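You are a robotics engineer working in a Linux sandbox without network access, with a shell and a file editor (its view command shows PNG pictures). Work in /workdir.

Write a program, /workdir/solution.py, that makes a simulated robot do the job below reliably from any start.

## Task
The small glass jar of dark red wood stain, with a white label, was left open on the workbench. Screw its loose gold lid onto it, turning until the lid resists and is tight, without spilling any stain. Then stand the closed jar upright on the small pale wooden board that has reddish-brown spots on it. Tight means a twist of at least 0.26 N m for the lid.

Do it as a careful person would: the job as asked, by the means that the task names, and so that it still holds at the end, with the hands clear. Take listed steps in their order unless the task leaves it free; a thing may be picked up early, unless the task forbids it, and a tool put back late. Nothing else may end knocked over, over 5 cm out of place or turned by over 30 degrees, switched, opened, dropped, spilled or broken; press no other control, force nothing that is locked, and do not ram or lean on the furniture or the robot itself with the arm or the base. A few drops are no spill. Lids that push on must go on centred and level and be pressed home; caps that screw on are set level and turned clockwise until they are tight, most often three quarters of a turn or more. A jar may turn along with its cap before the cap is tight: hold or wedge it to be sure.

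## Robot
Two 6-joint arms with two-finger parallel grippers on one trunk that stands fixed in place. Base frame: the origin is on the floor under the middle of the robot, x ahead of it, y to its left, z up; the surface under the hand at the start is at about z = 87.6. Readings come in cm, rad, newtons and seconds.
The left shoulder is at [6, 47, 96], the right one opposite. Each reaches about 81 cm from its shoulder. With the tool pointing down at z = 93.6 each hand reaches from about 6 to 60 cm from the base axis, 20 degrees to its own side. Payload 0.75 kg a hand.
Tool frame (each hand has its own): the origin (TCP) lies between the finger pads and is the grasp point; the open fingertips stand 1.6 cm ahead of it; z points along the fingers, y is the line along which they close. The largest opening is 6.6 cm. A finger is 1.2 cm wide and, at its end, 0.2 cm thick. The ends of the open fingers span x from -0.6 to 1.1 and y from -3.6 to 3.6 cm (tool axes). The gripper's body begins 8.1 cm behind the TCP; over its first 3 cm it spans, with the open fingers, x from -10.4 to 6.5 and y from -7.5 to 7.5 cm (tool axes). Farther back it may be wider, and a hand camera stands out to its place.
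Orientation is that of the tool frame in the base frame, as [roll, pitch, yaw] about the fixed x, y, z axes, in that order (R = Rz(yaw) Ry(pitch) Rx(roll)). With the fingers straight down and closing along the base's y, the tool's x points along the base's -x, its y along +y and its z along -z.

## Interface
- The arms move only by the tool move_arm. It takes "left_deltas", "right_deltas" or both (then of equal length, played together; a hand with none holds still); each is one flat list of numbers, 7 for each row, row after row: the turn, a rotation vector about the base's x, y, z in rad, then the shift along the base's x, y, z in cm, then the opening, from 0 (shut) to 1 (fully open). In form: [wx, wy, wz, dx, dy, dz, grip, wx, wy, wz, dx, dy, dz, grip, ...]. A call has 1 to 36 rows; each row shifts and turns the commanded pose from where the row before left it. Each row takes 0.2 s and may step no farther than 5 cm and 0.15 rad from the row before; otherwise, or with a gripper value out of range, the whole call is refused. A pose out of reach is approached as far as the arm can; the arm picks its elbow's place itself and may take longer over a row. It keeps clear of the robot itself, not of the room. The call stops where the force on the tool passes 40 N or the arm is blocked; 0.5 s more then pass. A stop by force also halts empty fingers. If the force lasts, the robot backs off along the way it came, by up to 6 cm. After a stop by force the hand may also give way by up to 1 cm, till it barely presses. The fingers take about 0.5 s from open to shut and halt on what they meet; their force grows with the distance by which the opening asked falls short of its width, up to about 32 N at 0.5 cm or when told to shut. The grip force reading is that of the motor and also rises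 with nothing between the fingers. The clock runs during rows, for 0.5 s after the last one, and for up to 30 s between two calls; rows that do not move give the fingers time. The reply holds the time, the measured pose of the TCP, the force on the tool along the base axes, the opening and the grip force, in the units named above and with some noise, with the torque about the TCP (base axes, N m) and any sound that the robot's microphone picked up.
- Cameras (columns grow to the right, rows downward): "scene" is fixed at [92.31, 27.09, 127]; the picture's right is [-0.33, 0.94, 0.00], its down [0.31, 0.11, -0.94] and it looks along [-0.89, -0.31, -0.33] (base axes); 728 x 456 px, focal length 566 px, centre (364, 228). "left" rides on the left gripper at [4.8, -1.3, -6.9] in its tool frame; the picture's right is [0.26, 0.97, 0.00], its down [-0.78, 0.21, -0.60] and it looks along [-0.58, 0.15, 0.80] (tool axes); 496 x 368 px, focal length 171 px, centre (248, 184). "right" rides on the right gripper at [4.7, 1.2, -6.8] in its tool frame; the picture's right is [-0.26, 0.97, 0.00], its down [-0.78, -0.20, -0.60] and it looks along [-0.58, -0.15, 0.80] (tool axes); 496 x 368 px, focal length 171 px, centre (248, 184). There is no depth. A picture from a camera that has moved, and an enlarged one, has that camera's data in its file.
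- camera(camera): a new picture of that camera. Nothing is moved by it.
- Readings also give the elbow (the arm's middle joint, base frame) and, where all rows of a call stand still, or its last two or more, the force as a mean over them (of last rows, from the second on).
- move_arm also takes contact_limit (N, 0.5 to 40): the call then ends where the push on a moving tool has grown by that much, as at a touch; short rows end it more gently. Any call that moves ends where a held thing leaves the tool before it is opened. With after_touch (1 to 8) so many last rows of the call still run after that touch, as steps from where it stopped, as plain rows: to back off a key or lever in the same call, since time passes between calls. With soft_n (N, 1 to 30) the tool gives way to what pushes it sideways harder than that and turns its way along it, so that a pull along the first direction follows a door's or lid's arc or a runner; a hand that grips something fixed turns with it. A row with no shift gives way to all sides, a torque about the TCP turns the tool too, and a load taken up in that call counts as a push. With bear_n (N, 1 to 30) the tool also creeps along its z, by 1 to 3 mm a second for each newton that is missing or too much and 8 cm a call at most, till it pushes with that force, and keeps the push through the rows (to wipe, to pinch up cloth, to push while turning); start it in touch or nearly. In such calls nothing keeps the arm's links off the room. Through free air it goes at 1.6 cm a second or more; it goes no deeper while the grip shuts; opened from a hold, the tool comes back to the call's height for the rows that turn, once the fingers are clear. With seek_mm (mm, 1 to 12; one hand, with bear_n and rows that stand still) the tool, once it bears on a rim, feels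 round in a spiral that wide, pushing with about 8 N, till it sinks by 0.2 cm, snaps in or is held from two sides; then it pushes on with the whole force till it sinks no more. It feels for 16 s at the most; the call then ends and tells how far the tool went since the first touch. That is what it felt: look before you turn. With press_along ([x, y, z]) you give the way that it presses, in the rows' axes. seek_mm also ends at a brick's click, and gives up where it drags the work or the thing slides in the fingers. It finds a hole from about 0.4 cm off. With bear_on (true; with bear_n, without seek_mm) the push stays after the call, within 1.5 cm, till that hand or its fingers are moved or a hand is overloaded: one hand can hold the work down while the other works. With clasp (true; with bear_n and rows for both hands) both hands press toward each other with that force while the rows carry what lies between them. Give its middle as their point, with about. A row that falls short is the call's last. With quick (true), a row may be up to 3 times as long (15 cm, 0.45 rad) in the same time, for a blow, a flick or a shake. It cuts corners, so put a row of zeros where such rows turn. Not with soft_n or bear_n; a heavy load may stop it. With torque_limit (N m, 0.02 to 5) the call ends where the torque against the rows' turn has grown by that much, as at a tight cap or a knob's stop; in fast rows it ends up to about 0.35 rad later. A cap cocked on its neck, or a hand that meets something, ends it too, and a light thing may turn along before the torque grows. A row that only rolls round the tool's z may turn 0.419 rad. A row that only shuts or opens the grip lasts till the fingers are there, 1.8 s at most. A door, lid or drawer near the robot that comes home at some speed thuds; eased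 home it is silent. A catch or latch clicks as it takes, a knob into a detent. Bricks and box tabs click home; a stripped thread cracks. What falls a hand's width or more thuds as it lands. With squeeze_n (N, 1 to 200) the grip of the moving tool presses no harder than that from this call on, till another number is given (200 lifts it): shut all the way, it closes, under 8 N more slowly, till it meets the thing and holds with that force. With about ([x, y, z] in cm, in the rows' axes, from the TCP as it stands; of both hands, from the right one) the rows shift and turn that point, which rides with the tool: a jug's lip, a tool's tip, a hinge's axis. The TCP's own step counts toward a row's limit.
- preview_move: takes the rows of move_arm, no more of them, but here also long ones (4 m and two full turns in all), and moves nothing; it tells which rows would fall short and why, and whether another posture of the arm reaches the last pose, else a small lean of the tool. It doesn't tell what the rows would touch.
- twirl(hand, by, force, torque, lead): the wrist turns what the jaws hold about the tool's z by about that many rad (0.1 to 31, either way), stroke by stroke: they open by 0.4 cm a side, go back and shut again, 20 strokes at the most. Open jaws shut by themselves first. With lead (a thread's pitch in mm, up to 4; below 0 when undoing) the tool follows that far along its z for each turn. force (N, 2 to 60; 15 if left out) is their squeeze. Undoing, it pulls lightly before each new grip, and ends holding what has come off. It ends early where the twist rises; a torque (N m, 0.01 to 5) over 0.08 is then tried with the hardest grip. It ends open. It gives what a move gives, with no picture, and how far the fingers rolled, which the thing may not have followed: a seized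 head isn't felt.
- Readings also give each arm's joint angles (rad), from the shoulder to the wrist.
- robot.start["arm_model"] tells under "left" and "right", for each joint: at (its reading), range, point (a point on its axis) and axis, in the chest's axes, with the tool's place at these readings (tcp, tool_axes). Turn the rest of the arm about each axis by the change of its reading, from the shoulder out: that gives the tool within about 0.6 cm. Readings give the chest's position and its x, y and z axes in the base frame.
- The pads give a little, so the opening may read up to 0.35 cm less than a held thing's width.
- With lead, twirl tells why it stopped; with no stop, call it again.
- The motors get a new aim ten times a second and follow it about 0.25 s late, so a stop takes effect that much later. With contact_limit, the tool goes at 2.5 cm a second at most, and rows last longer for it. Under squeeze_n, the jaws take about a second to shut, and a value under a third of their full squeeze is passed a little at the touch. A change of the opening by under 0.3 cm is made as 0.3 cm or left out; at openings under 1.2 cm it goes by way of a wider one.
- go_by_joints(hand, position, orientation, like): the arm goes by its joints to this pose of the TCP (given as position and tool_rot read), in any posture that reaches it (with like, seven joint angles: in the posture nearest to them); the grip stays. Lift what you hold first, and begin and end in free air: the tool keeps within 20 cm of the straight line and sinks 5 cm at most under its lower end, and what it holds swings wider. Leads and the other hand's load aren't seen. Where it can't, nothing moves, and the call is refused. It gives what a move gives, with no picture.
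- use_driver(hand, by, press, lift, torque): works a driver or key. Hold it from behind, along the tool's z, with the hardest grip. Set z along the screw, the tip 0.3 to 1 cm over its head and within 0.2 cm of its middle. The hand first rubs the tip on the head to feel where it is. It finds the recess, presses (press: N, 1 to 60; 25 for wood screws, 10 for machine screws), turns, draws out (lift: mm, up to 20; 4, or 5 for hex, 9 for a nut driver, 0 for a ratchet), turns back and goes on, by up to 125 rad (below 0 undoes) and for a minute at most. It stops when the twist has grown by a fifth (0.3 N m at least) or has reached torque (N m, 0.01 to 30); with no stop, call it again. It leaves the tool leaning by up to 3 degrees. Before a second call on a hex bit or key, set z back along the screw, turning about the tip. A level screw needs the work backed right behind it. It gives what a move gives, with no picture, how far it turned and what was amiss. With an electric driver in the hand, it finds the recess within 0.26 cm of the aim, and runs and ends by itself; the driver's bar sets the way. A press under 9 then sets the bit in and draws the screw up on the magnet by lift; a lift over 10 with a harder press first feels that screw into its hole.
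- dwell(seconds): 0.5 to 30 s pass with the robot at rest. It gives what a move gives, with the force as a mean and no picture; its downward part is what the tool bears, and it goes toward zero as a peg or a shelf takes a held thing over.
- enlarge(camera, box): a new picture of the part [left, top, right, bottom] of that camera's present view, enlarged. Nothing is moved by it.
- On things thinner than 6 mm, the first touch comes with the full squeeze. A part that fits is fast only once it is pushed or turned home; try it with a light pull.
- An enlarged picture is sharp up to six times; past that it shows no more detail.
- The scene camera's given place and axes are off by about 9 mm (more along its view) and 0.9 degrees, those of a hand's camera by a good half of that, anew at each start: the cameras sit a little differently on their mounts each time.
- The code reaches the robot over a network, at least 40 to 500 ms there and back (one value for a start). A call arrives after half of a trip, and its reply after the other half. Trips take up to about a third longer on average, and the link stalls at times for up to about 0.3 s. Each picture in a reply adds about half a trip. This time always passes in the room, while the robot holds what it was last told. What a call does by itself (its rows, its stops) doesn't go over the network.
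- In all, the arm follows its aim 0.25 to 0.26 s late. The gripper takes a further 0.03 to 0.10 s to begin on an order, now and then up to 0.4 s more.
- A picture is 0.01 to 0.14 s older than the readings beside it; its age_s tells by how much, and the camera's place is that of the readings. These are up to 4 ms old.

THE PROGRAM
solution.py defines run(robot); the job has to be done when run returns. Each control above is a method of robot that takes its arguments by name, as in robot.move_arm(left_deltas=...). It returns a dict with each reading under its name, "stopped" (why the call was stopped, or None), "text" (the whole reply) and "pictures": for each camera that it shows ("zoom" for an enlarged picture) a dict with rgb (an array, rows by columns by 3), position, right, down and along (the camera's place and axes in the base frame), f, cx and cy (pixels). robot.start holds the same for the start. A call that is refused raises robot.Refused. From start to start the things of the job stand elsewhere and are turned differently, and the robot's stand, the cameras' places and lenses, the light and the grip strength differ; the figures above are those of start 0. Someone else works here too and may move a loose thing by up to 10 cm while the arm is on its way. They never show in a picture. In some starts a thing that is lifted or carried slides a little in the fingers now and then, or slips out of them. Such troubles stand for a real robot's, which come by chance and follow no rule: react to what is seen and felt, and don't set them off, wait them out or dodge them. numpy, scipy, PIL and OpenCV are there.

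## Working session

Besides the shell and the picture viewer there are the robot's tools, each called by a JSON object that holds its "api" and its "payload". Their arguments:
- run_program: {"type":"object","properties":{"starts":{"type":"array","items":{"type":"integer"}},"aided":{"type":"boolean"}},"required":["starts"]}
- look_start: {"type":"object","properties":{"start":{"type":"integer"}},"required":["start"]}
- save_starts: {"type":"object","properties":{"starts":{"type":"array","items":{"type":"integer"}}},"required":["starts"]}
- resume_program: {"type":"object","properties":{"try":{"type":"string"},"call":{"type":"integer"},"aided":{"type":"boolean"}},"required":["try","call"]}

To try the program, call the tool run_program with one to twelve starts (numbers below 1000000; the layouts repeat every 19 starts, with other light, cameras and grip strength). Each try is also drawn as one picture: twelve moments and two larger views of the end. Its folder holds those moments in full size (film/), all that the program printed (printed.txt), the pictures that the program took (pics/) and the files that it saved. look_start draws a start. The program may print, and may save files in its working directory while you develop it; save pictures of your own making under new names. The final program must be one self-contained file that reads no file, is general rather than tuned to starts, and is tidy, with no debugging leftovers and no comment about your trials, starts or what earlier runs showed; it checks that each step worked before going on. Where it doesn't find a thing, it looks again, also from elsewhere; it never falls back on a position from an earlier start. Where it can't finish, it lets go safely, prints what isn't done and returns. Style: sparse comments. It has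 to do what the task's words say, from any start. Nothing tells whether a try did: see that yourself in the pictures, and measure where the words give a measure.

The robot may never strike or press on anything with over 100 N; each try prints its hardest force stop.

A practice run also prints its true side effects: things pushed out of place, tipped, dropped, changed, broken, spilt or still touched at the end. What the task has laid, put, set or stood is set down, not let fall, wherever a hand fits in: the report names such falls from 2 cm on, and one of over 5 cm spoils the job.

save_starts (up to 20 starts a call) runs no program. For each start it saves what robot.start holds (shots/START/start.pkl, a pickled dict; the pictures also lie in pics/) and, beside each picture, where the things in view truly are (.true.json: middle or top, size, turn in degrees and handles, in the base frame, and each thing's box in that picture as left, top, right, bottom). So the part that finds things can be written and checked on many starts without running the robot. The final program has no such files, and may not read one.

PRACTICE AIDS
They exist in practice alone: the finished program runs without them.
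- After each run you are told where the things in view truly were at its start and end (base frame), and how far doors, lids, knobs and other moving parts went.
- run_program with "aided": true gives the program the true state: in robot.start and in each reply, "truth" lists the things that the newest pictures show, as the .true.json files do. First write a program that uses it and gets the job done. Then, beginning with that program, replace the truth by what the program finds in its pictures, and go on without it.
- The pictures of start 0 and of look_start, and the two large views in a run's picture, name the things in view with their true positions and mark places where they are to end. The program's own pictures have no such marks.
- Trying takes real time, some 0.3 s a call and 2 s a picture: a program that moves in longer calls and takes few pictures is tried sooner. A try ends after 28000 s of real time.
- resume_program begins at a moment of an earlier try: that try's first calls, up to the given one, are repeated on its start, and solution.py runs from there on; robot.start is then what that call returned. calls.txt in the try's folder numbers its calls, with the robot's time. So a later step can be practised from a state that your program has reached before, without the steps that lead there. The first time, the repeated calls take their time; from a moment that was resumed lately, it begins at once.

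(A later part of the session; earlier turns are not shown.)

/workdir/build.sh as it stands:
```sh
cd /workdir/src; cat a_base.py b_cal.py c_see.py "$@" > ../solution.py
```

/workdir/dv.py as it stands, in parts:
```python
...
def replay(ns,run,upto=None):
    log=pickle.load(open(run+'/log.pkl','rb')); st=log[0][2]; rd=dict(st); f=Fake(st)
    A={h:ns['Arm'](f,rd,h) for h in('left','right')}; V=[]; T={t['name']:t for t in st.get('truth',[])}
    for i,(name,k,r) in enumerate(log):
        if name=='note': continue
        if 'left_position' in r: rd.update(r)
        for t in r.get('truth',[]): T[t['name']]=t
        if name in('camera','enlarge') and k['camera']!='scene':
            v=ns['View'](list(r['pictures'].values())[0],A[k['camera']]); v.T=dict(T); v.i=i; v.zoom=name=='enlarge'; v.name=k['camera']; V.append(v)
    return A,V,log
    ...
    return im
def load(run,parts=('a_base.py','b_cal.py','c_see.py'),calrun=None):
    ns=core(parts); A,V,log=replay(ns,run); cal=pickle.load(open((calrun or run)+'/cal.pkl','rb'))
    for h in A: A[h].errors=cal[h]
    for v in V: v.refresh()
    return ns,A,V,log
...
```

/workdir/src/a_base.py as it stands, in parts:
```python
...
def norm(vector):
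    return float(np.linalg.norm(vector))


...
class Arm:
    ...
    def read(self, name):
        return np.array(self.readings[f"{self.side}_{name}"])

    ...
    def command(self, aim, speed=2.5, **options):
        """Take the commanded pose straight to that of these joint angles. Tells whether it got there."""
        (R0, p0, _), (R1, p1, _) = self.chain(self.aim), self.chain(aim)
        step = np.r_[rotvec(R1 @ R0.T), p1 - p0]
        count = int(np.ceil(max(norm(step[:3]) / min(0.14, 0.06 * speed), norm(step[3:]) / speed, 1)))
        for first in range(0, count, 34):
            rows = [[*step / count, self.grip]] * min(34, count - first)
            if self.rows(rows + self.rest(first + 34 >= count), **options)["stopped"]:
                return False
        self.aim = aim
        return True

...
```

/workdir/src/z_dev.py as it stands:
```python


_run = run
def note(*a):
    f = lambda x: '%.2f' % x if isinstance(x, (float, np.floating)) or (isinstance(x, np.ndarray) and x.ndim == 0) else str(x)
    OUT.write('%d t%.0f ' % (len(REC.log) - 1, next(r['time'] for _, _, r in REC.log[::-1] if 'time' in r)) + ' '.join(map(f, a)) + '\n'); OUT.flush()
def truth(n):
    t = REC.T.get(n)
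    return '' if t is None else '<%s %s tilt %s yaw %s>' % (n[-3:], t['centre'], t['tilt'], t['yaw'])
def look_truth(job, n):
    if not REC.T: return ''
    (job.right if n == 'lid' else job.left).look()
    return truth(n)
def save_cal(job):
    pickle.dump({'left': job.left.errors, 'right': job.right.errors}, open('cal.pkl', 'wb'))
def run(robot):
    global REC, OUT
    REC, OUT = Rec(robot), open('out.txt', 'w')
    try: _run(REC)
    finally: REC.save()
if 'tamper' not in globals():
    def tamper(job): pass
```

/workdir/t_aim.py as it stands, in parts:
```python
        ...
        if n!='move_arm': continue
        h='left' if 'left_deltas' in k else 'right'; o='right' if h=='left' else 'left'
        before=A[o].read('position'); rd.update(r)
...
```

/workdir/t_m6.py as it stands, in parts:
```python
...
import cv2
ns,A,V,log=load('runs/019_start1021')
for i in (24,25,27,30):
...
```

View /workdir/runs/020_start20001/film.png

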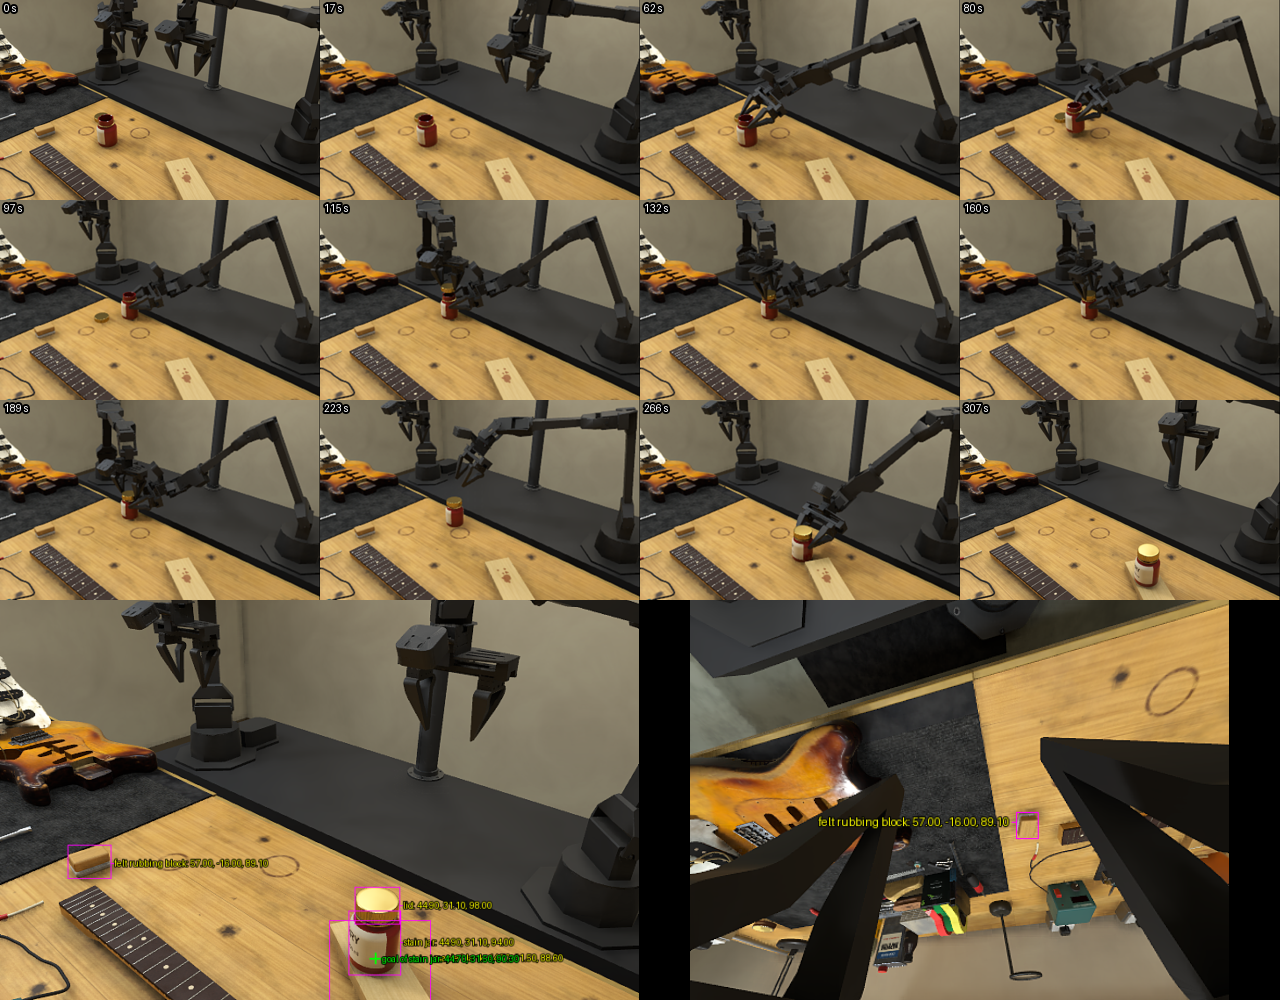

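{"api": "run_program", "payload": {"starts": [20011,20012,20013,20014,20015,20016,20017,20018,20019]}}

```text
start 20011: the program ran to its end; ended at 237 s after 136 calls; force stops 0; side effects: none; picture: runs/021_start20011/film.png
truly, at the start (base frame, cm): stain jar middle [41.7, -1.0, 92.0], turned 142.0 degrees; maple blank middle [28.9, 10.9, 88.6], turned 168.0 degrees; lid middle [34.0, -15.0, 88.3], turned -90.0 degrees; felt rubbing block middle [52.0, -21.0, 89.1], turned -10.0 degrees; guitar neck middle [58.0, 19.3, 89.1], turned 90.0 degrees
truly, at the end (base frame, cm): stain jar middle [29.0, 10.8, 94.0], turned 137.0 degrees; maple blank middle [28.9, 10.9, 88.6], turned 168.0 degrees; lid middle [29.0, 10.8, 98.0], turned 85.0 degrees; felt rubbing block middle [52.0, -21.0, 89.1], turned -10.0 degrees; sixth tuning key middle [52.7, 39.8, 88.6], turned to -0.0 degrees (shut 0.0, open 360.0); fifth tuning key middle [52.7, 43.4, 88.6], turned to -0.0 degrees (shut 0.0, open 360.0); fourth tuning key middle [52.7, 47.0, 88.6], turned to -0.0 degrees (shut 0.0, open 360.0); truss rod wrench middle [61.3, -39.6, 88.5], turned 177.0 degrees; guitar neck middle [58.0, 19.3, 89.1], turned 90.0 degrees
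truly, parts that move: sixth tuning key turns from 0 (shut) to 360 (open) degrees: -0 at the start, -0 to -0 on the way, -0 at the end; fifth tuning key turns from 0 (shut) to 360 (open) degrees: -0 at the start, -0 to -0 on the way, -0 at the end; fourth tuning key turns from 0 (shut) to 360 (open) degrees: -0 at the start, -0 to -0 on the way, -0 at the end; first tuning key turns from 0 (shut) to 360 (open) degrees: 0 at the start, 0 to 0 on the way, 0 at the end; heat dial turns from -120 (shut) to 120 (open) degrees: -120 at the start, -120 to -120 on the way, -120 at the end; soldering station switch turns from -14 (shut) to 14 (open) degrees: -14 at the start, -14 to -14 on the way, -14 at the end; capo jaw turns from 10 (shut) to -8 (open) degrees: -0 at the start, -0 to -0 on the way, -0 at the end

start 20012: the program ran to its end; ended at 249 s after 130 calls; force stops 0; side effects: none; picture: runs/021_start20012/film.png
truly, at the start (base frame, cm): stain jar middle [44.1, -4.0, 92.0], turned 122.0 degrees; maple blank middle [36.9, 29.7, 88.6], turned 13.0 degrees; lid middle [34.0, -10.0, 88.3], turned -90.0 degrees; felt rubbing block middle [52.0, -16.0, 89.1], turned -10.0 degrees; guitar neck middle [58.0, 24.3, 89.1], turned 90.0 degrees
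truly, at the end (base frame, cm): stain jar middle [36.8, 29.6, 94.0], turned 143.0 degrees; maple blank middle [36.9, 29.7, 88.6], turned 13.0 degrees; lid middle [36.8, 29.6, 98.0], turned 104.0 degrees; felt rubbing block middle [52.0, -16.0, 89.1], turned -10.0 degrees; truss rod wrench middle [61.3, -34.6, 88.5], turned 177.0 degrees; sixth tuning key middle [52.7, 44.8, 88.6], turned to -0.0 degrees (shut 0.0, open 360.0); guitar neck middle [58.0, 24.3, 89.1], turned 90.0 degrees; fifth tuning key middle [52.7, 48.4, 88.6], turned to -0.0 degrees (shut 0.0, open 360.0); capo jaw middle [62.5, -38.7, 88.5], turned to -0.0 degrees (shut 10.0, open -8.0); capo middle [62.4, -39.3, 88.5], turned -90.0 degrees; vape pen middle [66.1, -37.0, 93.1], turned -85.0 degrees; fourth tuning key middle [52.7, 52.0, 88.6], turned to -0.0 degrees (shut 0.0, open 360.0)
truly, parts that move: capo jaw turns from 10 (shut) to -8 (open) degrees: -0 at the start, -0 to -0 on the way, -0 at the end; sixth tuning key turns from 0 (shut) to 360 (open) degrees: -0 at the start, -0 to -0 on the way, -0 at the end; heat dial turns from -120 (shut) to 120 (open) degrees: -120 at the start, -120 to -120 on the way, -120 at the end; soldering station switch turns from -14 (shut) to 14 (open) degrees: -14 at the start, -14 to -14 on the way, -14 at the end; fifth tuning key turns from 0 (shut) to 360 (open) degrees: -0 at the start, -0 to -0 on the way, -0 at the end; fourth tuning key turns from 0 (shut) to 360 (open) degrees: -0 at the start, -0 to -0 on the way, -0 at the end; first tuning key turns from 0 (shut) to 360 (open) degrees: 0 at the start, 0 to 0 on the way, 0 at the end; second tuning key turns from 0 (shut) to 360 (open) degrees: 0 at the start, 0 to 0 on the way, 0 at the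 end

start 20013: the program ran to its end; ended at 236 s after 118 calls; force stops 0; side effects: none; picture: runs/021_start20013/film.png
truly, at the start (base frame, cm): stain jar middle [34.1, -5.2, 92.0], turned 165.0 degrees; maple blank middle [45.4, 25.4, 88.6], turned 28.0 degrees; lid middle [34.0, -15.0, 88.3], turned -90.0 degrees; felt rubbing block middle [52.0, -21.0, 89.1], turned -10.0 degrees; guitar neck middle [58.0, 19.3, 89.1], turned 90.0 degrees
truly, at the end (base frame, cm): stain jar middle [45.6, 25.2, 94.0], turned -163.0 degrees; maple blank middle [45.4, 25.4, 88.6], turned 28.0 degrees; lid middle [45.6, 25.2, 98.0], turned 146.0 degrees; felt rubbing block middle [52.0, -21.0, 89.1], turned -10.0 degrees; sixth tuning key middle [52.7, 39.8, 88.6], turned to -0.0 degrees (shut 0.0, open 360.0); fifth tuning key middle [52.7, 43.4, 88.6], turned to -0.0 degrees (shut 0.0, open 360.0); fourth tuning key middle [52.7, 47.0, 88.6], turned to -0.0 degrees (shut 0.0, open 360.0); truss rod wrench middle [61.3, -39.6, 88.5], turned 177.0 degrees; guitar neck middle [58.0, 19.3, 89.1], turned 90.0 degrees
truly, parts that move: sixth tuning key turns from 0 (shut) to 360 (open) degrees: -0 at the start, -0 to -0 on the way, -0 at the end; fifth tuning key turns from 0 (shut) to 360 (open) degrees: -0 at the start, -0 to -0 on the way, -0 at the end; fourth tuning key turns from 0 (shut) to 360 (open) degrees: -0 at the start, -0 to -0 on the way, -0 at the end; first tuning key turns from 0 (shut) to 360 (open) degrees: 0 at the start, 0 to 0 on the way, 0 at the end; second tuning key turns from 0 (shut) to 360 (open) degrees: 0 at the start, 0 to 0 on the way, 0 at the end; third tuning key turns from 0 (shut) to 360 (open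) degrees: 0 at the start, 0 to 0 on the way, 0 at the end; capo jaw turns from 10 (shut) to -8 (open) degrees: -0 at the start, -0 to -0 on the way, -0 at the end

start 20014: the program ran to its end; ended at 276 s after 147 calls; force stops 0; side effects: none; picture: runs/021_start20014/film.png
truly, at the start (base frame, cm): stain jar middle [39.9, -1.1, 92.0], turned -29.0 degrees; maple blank middle [42.3, 22.2, 88.6], turned -125.0 degrees; lid middle [34.0, -20.0, 88.3], turned -90.0 degrees; felt rubbing block middle [52.0, -26.0, 89.1], turned -10.0 degrees; guitar neck middle [58.0, 14.3, 89.1], turned 90.0 degrees; sixth tuning key middle [52.7, 34.8, 88.6], turned to -0.0 degrees (shut 0.0, open 360.0); spliced lead middle [67.0, -23.9, 87.8], turned -10.0 degrees
truly, at the end (base frame, cm): stain jar middle [42.3, 22.1, 94.0], turned -18.0 degrees; maple blank middle [42.3, 22.2, 88.6], turned -125.0 degrees; lid middle [42.3, 22.1, 98.0], turned 132.0 degrees; felt rubbing block middle [52.0, -26.0, 89.1], turned -10.0 degrees; sixth tuning key middle [52.7, 34.8, 88.6], turned to -0.0 degrees (shut 0.0, open 360.0); fifth tuning key middle [52.7, 38.4, 88.6], turned to -0.0 degrees (shut 0.0, open 360.0); fourth tuning key middle [52.7, 42.0, 88.6], turned to -0.0 degrees (shut 0.0, open 360.0); truss rod wrench middle [61.3, -44.6, 88.5], turned 177.0 degrees; guitar neck middle [58.0, 14.3, 89.1], turned 90.0 degrees
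truly, parts that move: sixth tuning key turns from 0 (shut) to 360 (open) degrees: -0 at the start, -0 to -0 on the way, -0 at the end; first tuning key turns from 0 (shut) to 360 (open) degrees: 0 at the start, 0 to 0 on the way, 0 at the end; fifth tuning key turns from 0 (shut) to 360 (open) degrees: -0 at the start, -0 to -0 on the way, -0 at the end; fourth tuning key turns from 0 (shut) to 360 (open) degrees: -0 at the start, -0 to -0 on the way, -0 at the end; second tuning key turns from 0 (shut) to 360 (open) degrees: 0 at the start, 0 to 0 on the way, 0 at the end; third tuning key turns from 0 (shut) to 360 (open) degrees: 0 at the start, 0 to 0 on the way, 0 at the end; capo jaw turns from 10 (shut) to -8 (open) degrees: -0 at the start, -0 to -0 on the way, -0 at the end

start 20015: the program ran to its end; ended at 260 s after 139 calls; force stops 0; side effects: none; picture: runs/021_start20015/film.png
truly, at the start (base frame, cm): stain jar middle [41.6, -1.4, 92.0], turned 7.0 degrees; maple blank middle [43.1, 19.4, 88.6], turned 110.0 degrees; lid middle [34.0, -15.0, 88.3], turned -90.0 degrees; felt rubbing block middle [52.0, -21.0, 89.1], turned -10.0 degrees; guitar neck middle [58.0, 19.3, 89.1], turned 90.0 degrees
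truly, at the end (base frame, cm): stain jar middle [43.1, 19.0, 94.0], turned 24.0 degrees; maple blank middle [43.1, 19.4, 88.6], turned 110.0 degrees; lid middle [43.1, 19.0, 98.0], turned 118.0 degrees; felt rubbing block middle [52.0, -21.0, 89.1], turned -10.0 degrees; sixth tuning key middle [52.7, 39.8, 88.6], turned to -0.0 degrees (shut 0.0, open 360.0); fifth tuning key middle [52.7, 43.4, 88.6], turned to -0.0 degrees (shut 0.0, open 360.0); truss rod wrench middle [61.3, -39.6, 88.5], turned 177.0 degrees; fourth tuning key middle [52.7, 47.0, 88.6], turned to -0.0 degrees (shut 0.0, open 360.0); guitar neck middle [58.0, 19.3, 89.1], turned 90.0 degrees
truly, parts that move: sixth tuning key turns from 0 (shut) to 360 (open) degrees: -0 at the start, -0 to -0 on the way, -0 at the end; fifth tuning key turns from 0 (shut) to 360 (open) degrees: -0 at the start, -0 to -0 on the way, -0 at the end; fourth tuning key turns from 0 (shut) to 360 (open) degrees: -0 at the start, -0 to -0 on the way, -0 at the end; first tuning key turns from 0 (shut) to 360 (open) degrees: 0 at the start, 0 to 0 on the way, 0 at the end; second tuning key turns from 0 (shut) to 360 (open) degrees: 0 at the start, 0 to 0 on the way, 0 at the end; third tuning key turns from 0 (shut) to 360 (open) degrees: 0 at the start, 0 to 0 on the way, 0 at the end; heat dial turns from -120 (shut) to 120 (open) degrees: -120 at the start, -120 to -120 on the way, -120 at the end; capo jaw turns from 10 (shut) to -8 (open) degrees: -0 at the start, -0 to -0 on the way, -0 at the end

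start 20016: the program ran to its end; ended at 269 s after 161 calls; force stops 0; side effects: none; picture: runs/021_start20016/film.png
truly, at the start (base frame, cm): stain jar middle [47.3, 1.0, 92.0], turned -160.0 degrees; maple blank middle [38.3, 14.2, 88.6], turned -79.0 degrees; lid middle [44.0, -15.0, 88.3], turned -90.0 degrees; guitar neck middle [68.0, 19.3, 89.1], turned 90.0 degrees; felt rubbing block middle [62.0, -21.0, 89.1], turned -10.0 degrees
truly, at the end (base frame, cm): stain jar middle [38.1, 13.8, 94.0], turned -156.0 degrees; maple blank middle [38.3, 14.2, 88.6], turned -80.0 degrees; lid middle [38.1, 13.8, 98.0], turned 62.0 degrees; felt rubbing block middle [62.0, -21.0, 89.1], turned -10.0 degrees
truly, parts that move: fourth tuning key turns from 0 (shut) to 360 (open) degrees: -0 at the start, -0 to -0 on the way, -0 at the end; sixth tuning key turns from 0 (shut) to 360 (open) degrees: -0 at the start, -0 to -0 on the way, -0 at the end; fifth tuning key turns from 0 (shut) to 360 (open) degrees: -0 at the start, -0 to -0 on the way, -0 at the end; capo jaw turns from 10 (shut) to -8 (open) degrees: -0 at the start, -0 to -0 on the way, -0 at the end; first tuning key turns from 0 (shut) to 360 (open) degrees: 0 at the start, 0 to 0 on the way, 0 at the end

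start 20017: the program ran to its end; ended at 283 s after 139 calls; force stops 0; side effects: none; picture: runs/021_start20017/film.png
truly, at the start (base frame, cm): stain jar middle [40.2, -5.4, 92.0], turned -33.0 degrees; maple blank middle [40.9, 12.1, 88.6], turned 160.0 degrees; lid middle [34.0, -15.0, 88.3], turned -90.0 degrees; felt rubbing block middle [52.0, -21.0, 89.1], turned -10.0 degrees; guitar neck middle [58.0, 19.3, 89.1], turned 90.0 degrees
truly, at the end (base frame, cm): stain jar middle [40.7, 12.1, 94.0], turned -24.0 degrees; maple blank middle [40.9, 12.1, 88.6], turned 160.0 degrees; lid middle [40.7, 12.1, 98.0], turned 60.0 degrees; felt rubbing block middle [52.0, -21.0, 89.1], turned -10.0 degrees; sixth tuning key middle [52.7, 39.8, 88.6], turned to -0.0 degrees (shut 0.0, open 360.0); fifth tuning key middle [52.7, 43.4, 88.6], turned to -0.0 degrees (shut 0.0, open 360.0); truss rod wrench middle [61.3, -39.6, 88.5], turned 177.0 degrees; fourth tuning key middle [52.7, 47.0, 88.6], turned to -0.0 degrees (shut 0.0, open 360.0); guitar neck middle [58.0, 19.3, 89.1], turned 90.0 degrees
truly, parts that move: sixth tuning key turns from 0 (shut) to 360 (open) degrees: -0 at the start, -0 to -0 on the way, -0 at the end; fifth tuning key turns from 0 (shut) to 360 (open) degrees: -0 at the start, -0 to -0 on the way, -0 at the end; fourth tuning key turns from 0 (shut) to 360 (open) degrees: -0 at the start, -0 to -0 on the way, -0 at the end; capo jaw turns from 10 (shut) to -8 (open) degrees: -0 at the start, -0 to -0 on the way, -0 at the end; first tuning key turns from 0 (shut) to 360 (open) degrees: 0 at the start, 0 to 0 on the way, 0 at the end; second tuning key turns from 0 (shut) to 360 (open) degrees: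 0 at the start, 0 to 0 on the way, 0 at the end; heat dial turns from -120 (shut) to 120 (open) degrees: -120 at the start, -120 to -120 on the way, -120 at the end

start 20018: the program ran to its end; ended at 251 s after 138 calls; force stops 0; side effects: none; picture: runs/021_start20018/film.png
truly, at the start (base frame, cm): stain jar middle [25.4, -10.8, 92.0], turned -61.0 degrees; maple blank middle [43.2, 6.3, 88.6], turned 111.0 degrees; fourth tuning key middle [52.7, 47.0, 88.6], turned to -0.0 degrees (shut 0.0, open 360.0); lid middle [34.0, -15.0, 88.3], turned -90.0 degrees; fifth tuning key middle [52.7, 43.4, 88.6], turned to -0.0 degrees (shut 0.0, open 360.0); sixth tuning key middle [52.7, 39.8, 88.6], turned to -0.0 degrees (shut 0.0, open 360.0); oiling tin middle [54.0, 60.0, 88.2], turned -90.0 degrees; felt rubbing block middle [52.0, -21.0, 89.1], turned -10.0 degrees; second tuning key middle [63.3, 43.4, 88.6], turned to 0.0 degrees (shut 0.0, open 360.0); first tuning key middle [63.3, 39.8, 88.6], turned to 0.0 degrees (shut 0.0, open 360.0); control plate middle [66.0, 35.0, 87.7], turned -86.0 degrees; truss rod wrench middle [61.3, -39.6, 88.5], turned 177.0 degrees; pickup cover middle [71.0, 47.0, 88.5], turned -86.0 degrees; tremolo block middle [72.0, 37.0, 89.4], turned -86.0 degrees; fretting test block middle [68.0, 65.0, 88.8], turned -90.0 degrees; capo jaw middle [62.5, -43.7, 88.5], turned to -0.0 degrees (shut 10.0, open -8.0)
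truly, at the end (base frame, cm): stain jar middle [43.2, 6.1, 94.0], turned -34.0 degrees; maple blank middle [43.2, 6.3, 88.6], turned 111.0 degrees; lid middle [43.2, 6.1, 98.0], turned 65.0 degrees; felt rubbing block middle [52.0, -21.0, 89.1], turned -10.0 degrees; sixth tuning key middle [52.7, 39.8, 88.6], turned to -0.0 degrees (shut 0.0, open 360.0); fifth tuning key middle [52.7, 43.4, 88.6], turned to -0.0 degrees (shut 0.0, open 360.0); truss rod wrench middle [61.3, -39.6, 88.5], turned 177.0 degrees; fourth tuning key middle [52.7, 47.0, 88.6], turned to -0.0 degrees (shut 0.0, open 360.0); guitar neck middle [58.0, 19.3, 89.1], turned 90.0 degrees
truly, parts that move: fourth tuning key turns from 0 (shut) to 360 (open) degrees: -0 at the start, -0 to -0 on the way, -0 at the end; fifth tuning key turns from 0 (shut) to 360 (open) degrees: -0 at the start, -0 to -0 on the way, -0 at the end; sixth tuning key turns from 0 (shut) to 360 (open) degrees: -0 at the start, -0 to -0 on the way, -0 at the end; second tuning key turns from 0 (shut) to 360 (open) degrees: 0 at the start, 0 to 0 on the way, 0 at the end; first tuning key turns from 0 (shut) to 360 (open) degrees: 0 at the start, 0 to 0 on the way, 0 at the end; capo jaw turns from 10 (shut) to -8 (open) degrees: -0 at the start, -0 to -0 on the way, -0 at the end

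start 20019: the program ran to its end; ended at 226 s after 130 calls; force stops 0; side effects: none; picture: runs/021_start20019/film.png
truly, at the start (base frame, cm): stain jar middle [26.5, 1.4, 92.0], turned 155.0 degrees; maple blank middle [37.3, 26.4, 88.6], turned -10.0 degrees; lid middle [34.0, -15.0, 88.3], turned -90.0 degrees; guitar neck middle [58.0, 19.3, 89.1], turned 90.0 degrees; felt rubbing block middle [52.0, -21.0, 89.1], turned -10.0 degrees; sixth tuning key middle [52.7, 39.8, 88.6], turned to -0.0 degrees (shut 0.0, open 360.0)
truly, at the end (base frame, cm): stain jar middle [37.4, 26.0, 94.0], turned -173.0 degrees; maple blank middle [37.3, 26.4, 88.6], turned -10.0 degrees; lid middle [37.4, 26.0, 98.0], turned 109.0 degrees; felt rubbing block middle [52.0, -21.0, 89.1], turned -10.0 degrees; sixth tuning key middle [52.7, 39.8, 88.6], turned to -0.0 degrees (shut 0.0, open 360.0); fifth tuning key middle [52.7, 43.4, 88.6], turned to -0.0 degrees (shut 0.0, open 360.0); fourth tuning key middle [52.7, 47.0, 88.6], turned to -0.0 degrees (shut 0.0, open 360.0); guitar neck middle [58.0, 19.3, 89.1], turned 90.0 degrees; truss rod wrench middle [61.3, -39.6, 88.5], turned 177.0 degrees
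truly, parts that move: sixth tuning key turns from 0 (shut) to 360 (open) degrees: -0 at the start, -0 to -0 on the way, -0 at the end; first tuning key turns from 0 (shut) to 360 (open) degrees: 0 at the start, 0 to 0 on the way, 0 at the end; second tuning key turns from 0 (shut) to 360 (open) degrees: 0 at the start, 0 to 0 on the way, 0 at the end; fifth tuning key turns from 0 (shut) to 360 (open) degrees: -0 at the start, -0 to -0 on the way, -0 at the end; third tuning key turns from 0 (shut) to 360 (open) degrees: 0 at the start, 0 to 0 on the way, 0 at the end; capo jaw turns from 10 (shut) to -8 (open) degrees: -0 at the start, -0 to -0 on the way, -0 at the end; fourth tuning key turns from 0 (shut) to 360 (open) degrees: -0 at the start, -0 to -0 on the way, -0 at the end
```

```bash
cd /workdir && cmp solution.py old/final_v1.py && cmp solution.py runs/021_start20011/solution.py; cat runs/02[01]*/printed.txt | wc -c; ls runs/020_start20001/pics | grep png | tr '\n' ' '; cat runs/020_start20001/pics/$(ls runs/020_start20001/pics | grep json | tail -3 | head -1); ls runs/020_start20001/film
```

```text
0
000_left.png 000_right.png 000_scene.png 003_right.png 006_right.png 008_right.png 011_right.png 013_right.png 017_left.png 019_left.png 021_left.png 024_left.png 026_left.png 029_zoom.png 031_zoom.png 039_zoom.png 042_left.png 045_left.png 048_left.png 051_left.png 055_left.png 066_zoom.png 069_zoom.png 076_zoom.png 079_zoom.png 113_zoom.png 132_zoom.png 138_left.png 141_left.png 151_zoom.png 154_zoom.png 159_zoom.png 160_left.png 164_left.png 166_left.png 168_left.png 177_zoom.png 179_zoom.png 186_zoom.png 187_left.png 189_left.png 191_left.png 194_left.png 198_left.png 200_zoom.png 207_zoom.png 210_zoom.png {"position": [32.64, -20.11, 116.86], "right":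 [-0.894, 0.4459, -0.0453], "down": [0.3324, 0.7274, 0.6003], "along": [0.3006, 0.5216, -0.7985], "f": 487.5, "cx": 128.3, "cy": -54.0, "age_s": 0.024}00_0s.png
01_17s.png
02_62s.png
03_80s.png
04_97s.png
05_115s.png
06_132s.png
07_160s.png
08_189s.png
09_223s.png
10_266s.png
11_307s.png
```

```bash
cd /workdir && cat > t_cnt.py <<'EOF'
import glob,json,os,numpy as np,cv2
ends=[];rows=[]
for d in sorted(glob.glob('runs/02[01]*')):
    seq=[];P=sorted(glob.glob(d+'/pics/*.json'))
    for j in P:
        m=json.load(open(j)); n=int(os.path.basename(j)[:3])
        if n<27: continue
        kind=j[:-5].split('_')[-1]; z=m['position'][2]-87.6; al=np.array(m['along']); r=np.array(m['right'])
        left=kind=='left' or (kind=='zoom' and r[0]>0.2 and al[1]<-0.0 and al[0]>0) 
        seq.append(('s' if kind=='left' else 'R' if kind=='right' else 'z%.0f'%z,j[:-4]+'png',z,m['position']))
    print(d[-5:],' '.join(s[0] for s in seq).replace('s s','ss').replace('s s','ss'))
    ends.append(cv2.resize(cv2.imread(seq[-2][1]),(300,222))); cv2.putText(ends[-1],d[-5:],(4,18),0,.6,(255,255,255),2)
ends.append(0*ends[0])
cv2.imwrite('pics/ends.png',np.vstack([np.hstack(ends[i:i+5]) for i in range(0,20,5)]))
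EOF
python3 t_cnt.py
```

```text
20001 z18 z12 z29 sssss z20 z11 z19 z19 z16 z29 ss z19 z13 z29 ssss z19 z14 z29 sssss z29 z21 z29
20002 z19 s z16 z13 z29 z29 z30 ssss z20 z11 z20 z19 z16 z29 ssssssss z29 z21 z29
20003 z19 z13 z29 sss z20 z12 z21 z21 z17 z30 ssssssss z29 z21 z29
20004 z19 z13 z29 sss z20 z11 z20 z19 z16 z29 sssssss z29 z21 z30
20005 z18 z13 z29 z20 z12 z20 z20 z16 z29 ssssss z30 z21 z30
20006 z19 z13 z29 sssss z20 z11 z20 z20 z16 z29 sssssss z29 z21 z29
20007 z19 z13 z29 ssss z20 z12 z21 z21 z17 z29 ss z19 z13 z30 ssssss z29 z21 z30
20008 z19 z13 z29 sss z19 z11 z20 z19 z16 z30 ss z19 z13 z30 ss z19 z13 z29 sssss z29 z21 z29
20009 z19 z13 z29 sssss z20 z12 z20 z20 z16 z29 sssss z29 z21 z29
20010 z19 z13 z29 sss z20 z11 z20 z20 z17 z30 ssssssss z29 z21 z29
20011 z19 z13 z29 sssss z20 z11 z20 z20 z17 z29 ssssss z29 z21 z29
20012 z19 z12 z29 sssss z20 z11 z21 z20 z17 z29 ssssssss z30 z21 z30
20013 z18 z13 z29 z20 z11 z20 z20 z16 z30 ssssssss z30 z21 z30
20014 z19 z12 z29 s z19 z13 z29 sss z20 z12 z21 z20 z17 z29 ssssssss z29 z21 z29
20015 z19 z13 z29 ssss z20 z11 z21 z20 z17 z29 sssssss z29 z21 z29
20016 z19 z13 z29 ssss z20 z11 z20 z20 z17 z30 ssss z19 z13 z30 sssss z30 z21 z30
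20017 z19 z13 z29 ssss z20 z11 z20 z19 z16 z29 ssssss z29 z21 z29
20018 z19 z13 z29 z20 z11 z21 z20 z17 z29 s z19 z13 z28 sssssss z28 z21 z29
20019 z19 z13 z29 sss z20 z11 z20 z20 z16 z29 ssssssss z30 z21 z30
```

View /workdir/pics/ends.png

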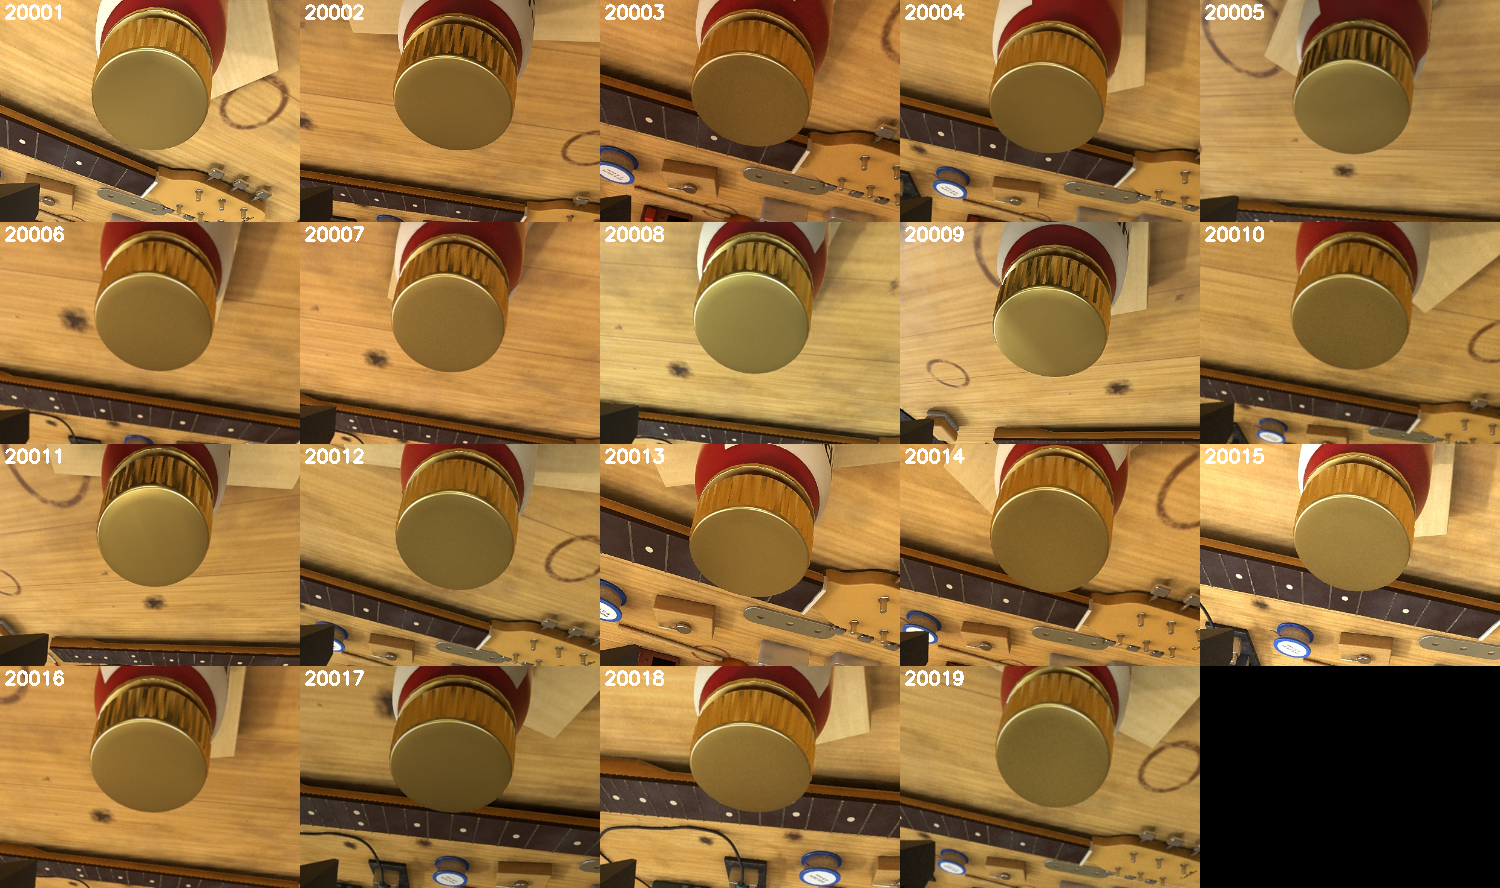

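```bash
cd /workdir && d=runs/020_start20002; sed -n '20,38p' $d/calls.txt | tr '\n' ';'; echo; for j in $(ls $d/pics/*.json | sed -n '13,18p'); do echo $j $(cat $j); done; python3 - <<'EOF'
import glob,cv2,numpy as np
P=sorted(glob.glob('/workdir/runs/020_start20002/pics/*.png'))[13:17]
cv2.imwrite('/workdir/pics/m6.png',np.hstack([cv2.resize(cv2.imread(p),(450,334)) for p in P]))
EOF
cat > t_far.py <<'EOF'
from dv import *
ns,A,V,log=load('runs/019_start1021',('a_base.py','b_cal.py','c_see.py'))
for i in (21,23,26,28,29,31,32,33,34):
    r=log[i][2]; print(i,len(log[i][1]['left_deltas'])//7,np.reshape(log[i][1]['left_deltas'],(-1,7))[:,:6].sum(0),r['time'],r['left_position'],r['left_joint angles'],r['stopped'],r['text'][-150:].replace('\n',' ') if i==23 else '')
print(A['left'].range)
EOF
OMP_NUM_THREADS=1 python3 t_far.py
```

```text
20 28.3 s camera;21 29.9 s move_arm;22 30.2 s camera;23 62.8 s move_arm;24 63.0 s enlarge;25 63.4 s camera;26 64.9 s move_arm;27 65.1 s enlarge;28 67.0 s move_arm;29 68.1 s move_arm;30 69.2 s move_arm;31 69.4 s enlarge;32 71.5 s move_arm;33 73.1 s move_arm;34 74.2 s move_arm;35 75.3 s move_arm;36 77.3 s move_arm;37 78.4 s move_arm;38 80.1 s move_arm;
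runs/020_start20002/pics/026_left.json {"position": [23.42, 10.89, 104.1], "right": [0.0973, 0.9752, -0.1988], "down": [0.0635, 0.1933, 0.9791], "along": [0.9932, -0.1079, -0.0431], "f": 171.0, "cx": 248.0, "cy": 184.0, "age_s": 0.126}
runs/020_start20002/pics/029_zoom.json {"position": [39.72, -0.92, 106.2], "right": [0.0611, 0.99, -0.1275], "down": [0.3378, 0.0997, 0.9359], "along": [0.9392, -0.1004, -0.3283], "f": 479.2, "cx": 224.2, "cy": 448.8, "age_s": 0.127}
runs/020_start20002/pics/030_left.json {"position": [39.69, -0.9, 106.09], "right": [0.0609, 0.9904, -0.1246], "down": [0.3399, 0.0967, 0.9355], "along": [0.9385, -0.0994, -0.3307], "f": 171.0, "cx": 248.0, "cy": 184.0, "age_s": 0.129}
runs/020_start20002/pics/032_zoom.json {"position": [39.46, -0.44, 103.84], "right": [0.0609, 0.9939, -0.0919], "down": [0.3614, 0.0639, 0.9303], "along": [0.9305, -0.0899, -0.3552], "f": 501.9, "cx": 249.5, "cy": 370.4, "age_s": 0.125}
runs/020_start20002/pics/037_zoom.json {"position": [39.58, 0.33, 101.09], "right": [0.0937, 0.9675, -0.2345], "down": [-0.1022, 0.2437, 0.9644], "along": [0.9904, -0.0665, 0.1217], "f": 473.2, "cx": 224.5, "cy": 462.1, "age_s": 0.125}
runs/020_start20002/pics/048_zoom.json {"position": [32.96, -21.58, 116.46], "right": [-0.9739, 0.2182, -0.0627], "down": [0.1382, 0.7888, 0.5989], "along": [0.1801, 0.5747, -0.7984], "f": 448.8, "cx": 149.6, "cy": 23.9, "age_s": 0.107}
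21 4 [-0.13 -0.35  0.18 -1.01  3.03 -2.39] 29.6 [31.95, 9.97, 103.49] [1.255, 0.016, 0.0, 1.895, -0.979, 0.915, 1.494] None 
23 9 [  0.12   0.29   0.    15.93 -11.35  -1.2 ] 62.4 [47.55, -1.41, 103.1] [0.986, 0.819, 0.0, 0.506, -0.415, 1.37, 0.714] None llow a turn about the tool's z of: [3.665, -2.269] chest position: [-0.02, 0.01, 96.0] chest axes: [[1.0, 0.0, 0.0], [0.0, 1.0, 0.0], [0.0, 0.0, 1.0]]
26 2 [ 0.    0.01 -0.    0.4  -0.06 -0.64] 64.4 [47.89, -1.31, 102.6] [0.976, 0.831, 0.0, 0.494, -0.394, 1.372, 0.696] None 
28 5 [-0.15 -0.45  0.04 -0.25  0.97 -0.58] 66.5 [47.98, -0.09, 98.59] [1.045, 0.592, 0.0, 1.269, -1.087, 0.805, 1.417] None 
29 4 [-0.03 -0.03  0.    0.19 -0.12  2.01] 68.0 [48.23, -0.47, 100.9] [1.047, 0.576, 0.0, 1.241, -1.101, 0.806, 1.424] None 
31 7 [ 0.03  0.01  0.01  3.34 -1.   -7.15] 70.4 [51.32, -1.35, 96.3] [1.009, 0.712, 0.0, 1.168, -1.185, 0.749, 1.513] None 
32 2 [ 0.01  0.01  0.   -0.56  0.16  0.06] 71.5 [51.13, -1.34, 96.13] [1.012, 0.712, 0.0, 1.171, -1.175, 0.752, 1.506] None 
33 2 [-0.   -0.    0.    0.24  0.18 -0.09] 72.6 [51.09, -1.22, 95.88] [1.012, 0.712, 0.0, 1.178, -1.178, 0.752, 1.508] None 
34 5 [ 0.01 -0.    0.    0.16 -0.08 -3.53] 74.3 [51.23, -1.23, 93.34] [1.011, 0.75, 0.0, 1.201, -1.255, 0.733, 1.609] None 
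[[-3.05  3.05]
 [-1.82  1.22]
 [ 0.03  3.11]
 [-3.05  3.05]
 [-1.83  2.2 ]
 [-3.05  3.05]]
```

View /workdir/pics/m6.png

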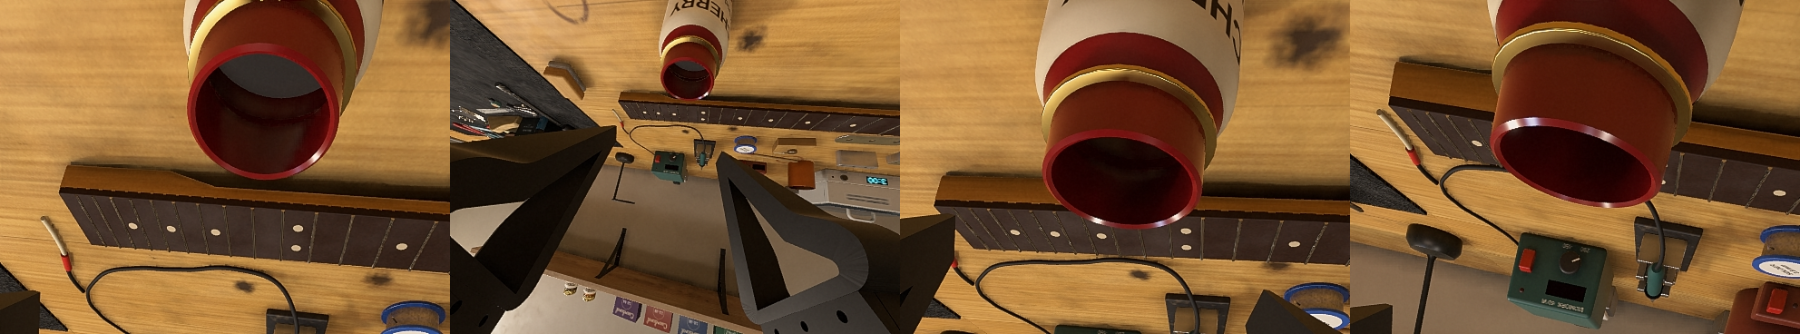

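```bash
cd /workdir && cp -r src old/src_v15 && python3 - <<'EOF'
p='src/a_base.py'; s=open(p).read()
s=s.replace('''        count = int(np.ceil(max(norm(step[:3]) / min(0.14, 0.06 * speed), norm(step[3:]) / speed, 1)))
''','''        swing = np.abs(aim - self.aim)[:3].max()
        count = int(np.ceil(max(norm(step[:3]) / min(0.14, 0.06 * speed), norm(step[3:]) / speed, swing / 0.07, 1)))
''')
open(p,'w').write(s)
EOF
sh build.sh d_job.py dev_rec.py z_dev.py; grep -h -m3 spot_ runs/019*/out.txt | cut -d' ' -f3- | paste - - -
```

```text
spot_jar [40.  -4.8] 0.55	spot_lid [ 33.8 -14.4] 0.79	spot_board [40.8 12.6] 70 0.93
spot_jar [ 25.4 -10.2] 0.64	spot_lid [ 34.  -14.4] 0.85	spot_board [43.2  7. ] 20 0.84
spot_jar [26.4  0.8] 0.62	spot_lid [ 34.  -15.4] 0.79	spot_board [37.  25.8] 80 0.93
spot_jar [46.2  2.8] 0.43	spot_lid [39.2 -9.6] 0.76	spot_board [45.  31.8] 60 0.88
spot_jar [49.  -2.6] 0.47	spot_lid [ 39.4 -19. ] 0.75	spot_board [36.4 20. ] 95 0.92
spot_jar [32.8 -2.6] 0.65	spot_lid [ 38.4 -20.2] 0.61	spot_board [48.4 21.6] 0 0.82
spot_jar [39.8 -2.2] 0.53	spot_lid [ 33.8 -14.8] 0.77	spot_board [42.6 22.6] 35 0.85
spot_jar [35. -7.] 0.64	spot_lid [ 39. -15.] 0.58	spot_board [32.6 10.6] 140 0.86
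spot_jar [43.2  9. ] 0.44	spot_lid [ 34.2 -10. ] 0.83	spot_board [35.4 20.4] 5 0.86
```

{"api": "run_program", "payload": {"starts": [1040,1059,1078]}}

```text
start 1040: the program ran to its end; ended at 302 s after 144 calls; force stops 0; side effects: none; picture: runs/022_start1040/film.png
truly, at the start (base frame, cm): stain jar middle [48.9, -3.7, 92.0], turned -115.0 degrees; maple blank middle [35.8, 19.1, 88.6], turned -174.0 degrees; lid middle [39.0, -20.0, 88.3], turned -90.0 degrees; felt rubbing block middle [57.0, -26.0, 89.1], turned -10.0 degrees; guitar neck middle [63.0, 14.3, 89.1], turned 90.0 degrees
truly, at the end (base frame, cm): stain jar middle [35.5, 19.0, 94.0], turned -113.0 degrees; maple blank middle [35.8, 19.1, 88.6], turned -174.0 degrees; lid middle [35.5, 19.0, 98.0], turned 113.0 degrees; felt rubbing block middle [57.0, -26.0, 89.1], turned -10.0 degrees; sixth tuning key middle [57.7, 34.8, 88.6], turned to -0.0 degrees (shut 0.0, open 360.0); fifth tuning key middle [57.7, 38.4, 88.6], turned to -0.0 degrees (shut 0.0, open 360.0); fourth tuning key middle [57.7, 42.0, 88.6], turned to -0.0 degrees (shut 0.0, open 360.0)
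truly, parts that move: sixth tuning key turns from 0 (shut) to 360 (open) degrees: -0 at the start, -0 to -0 on the way, -0 at the end; fifth tuning key turns from 0 (shut) to 360 (open) degrees: -0 at the start, -0 to -0 on the way, -0 at the end; fourth tuning key turns from 0 (shut) to 360 (open) degrees: -0 at the start, -0 to -0 on the way, -0 at the end; heat dial turns from -120 (shut) to 120 (open) degrees: -120 at the start, -120 to -120 on the way, -120 at the end; soldering station switch turns from -14 (shut) to 14 (open) degrees: -14 at the start, -14 to -14 on the way, -14 at the end; first tuning key turns from 0 (shut) to 360 (open) degrees: 0 at the start, 0 to 0 on the way, 0 at the end; glue pot switch turns from -14 (shut) to 14 (open) degrees: -14 at the start, -14 to -14 on the way, -14 at the end; capo jaw turns from 10 (shut) to -8 (open) degrees: -0 at the start, -0 to -0 on the way, -0 at the end

start 1059: the program ran to its end; ended at 281 s after 148 calls; force stops 0; side effects: none; picture: runs/022_start1059/film.png
truly, at the start (base frame, cm): stain jar middle [48.9, -3.7, 92.0], turned -115.0 degrees; maple blank middle [35.8, 19.1, 88.6], turned -174.0 degrees; lid middle [39.0, -20.0, 88.3], turned -90.0 degrees; felt rubbing block middle [57.0, -26.0, 89.1], turned -10.0 degrees; guitar neck middle [63.0, 14.3, 89.1], turned 90.0 degrees
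truly, at the end (base frame, cm): stain jar middle [35.7, 18.8, 94.0], turned -109.0 degrees; maple blank middle [35.8, 19.1, 88.6], turned -174.0 degrees; lid middle [35.7, 18.8, 98.0], turned 68.0 degrees; felt rubbing block middle [57.0, -26.0, 89.1], turned -10.0 degrees; sixth tuning key middle [57.7, 34.8, 88.6], turned to -0.0 degrees (shut 0.0, open 360.0); fifth tuning key middle [57.7, 38.4, 88.6], turned to -0.0 degrees (shut 0.0, open 360.0); fourth tuning key middle [57.7, 42.0, 88.6], turned to -0.0 degrees (shut 0.0, open 360.0)
truly, parts that move: sixth tuning key turns from 0 (shut) to 360 (open) degrees: -0 at the start, -0 to -0 on the way, -0 at the end; fifth tuning key turns from 0 (shut) to 360 (open) degrees: -0 at the start, -0 to -0 on the way, -0 at the end; heat dial turns from -120 (shut) to 120 (open) degrees: -120 at the start, -120 to -120 on the way, -120 at the end; soldering station switch turns from -14 (shut) to 14 (open) degrees: -14 at the start, -14 to -14 on the way, -14 at the end; glue pot switch turns from -14 (shut) to 14 (open) degrees: -14 at the start, -14 to -14 on the way, -14 at the end; capo jaw turns from 10 (shut) to -8 (open) degrees: -0 at the start, -0 to -0 on the way, -0 at the end; fourth tuning key turns from 0 (shut) to 360 (open) degrees: -0 at the start, -0 to -0 on the way, -0 at the end; first tuning key turns from 0 (shut) to 360 (open) degrees: 0 at the start, 0 to 0 on the way, 0 at the end

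start 1078: the program ran to its end; ended at 281 s after 149 calls; force stops 0; side effects: none; picture: runs/022_start1078/film.png
truly, at the start (base frame, cm): stain jar middle [48.9, -3.7, 92.0], turned -115.0 degrees; maple blank middle [35.8, 19.1, 88.6], turned -174.0 degrees; lid middle [39.0, -20.0, 88.3], turned -90.0 degrees; felt rubbing block middle [57.0, -26.0, 89.1], turned -10.0 degrees; guitar neck middle [63.0, 14.3, 89.1], turned 90.0 degrees
truly, at the end (base frame, cm): stain jar middle [35.6, 18.9, 94.0], turned -111.0 degrees; maple blank middle [35.8, 19.1, 88.6], turned -174.0 degrees; lid middle [35.6, 18.9, 98.0], turned 117.0 degrees; felt rubbing block middle [57.0, -26.0, 89.1], turned -10.0 degrees; sixth tuning key middle [57.7, 34.8, 88.6], turned to -0.0 degrees (shut 0.0, open 360.0); fifth tuning key middle [57.7, 38.4, 88.6], turned to -0.0 degrees (shut 0.0, open 360.0); fourth tuning key middle [57.7, 42.0, 88.6], turned to -0.0 degrees (shut 0.0, open 360.0)
truly, parts that move: sixth tuning key turns from 0 (shut) to 360 (open) degrees: -0 at the start, -0 to -0 on the way, -0 at the end; fifth tuning key turns from 0 (shut) to 360 (open) degrees: -0 at the start, -0 to -0 on the way, -0 at the end; heat dial turns from -120 (shut) to 120 (open) degrees: -120 at the start, -120 to -120 on the way, -120 at the end; soldering station switch turns from -14 (shut) to 14 (open) degrees: -14 at the start, -14 to -14 on the way, -14 at the end; glue pot switch turns from -14 (shut) to 14 (open) degrees: -14 at the start, -14 to -14 on the way, -14 at the end; capo jaw turns from 10 (shut) to -8 (open) degrees: -0 at the start, -0 to -0 on the way, -0 at the end; fourth tuning key turns from 0 (shut) to 360 (open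) degrees: -0 at the start, -0 to -0 on the way, -0 at the end; first tuning key turns from 0 (shut) to 360 (open) degrees: 0 at the start, 0 to 0 on the way, 0 at the end
```

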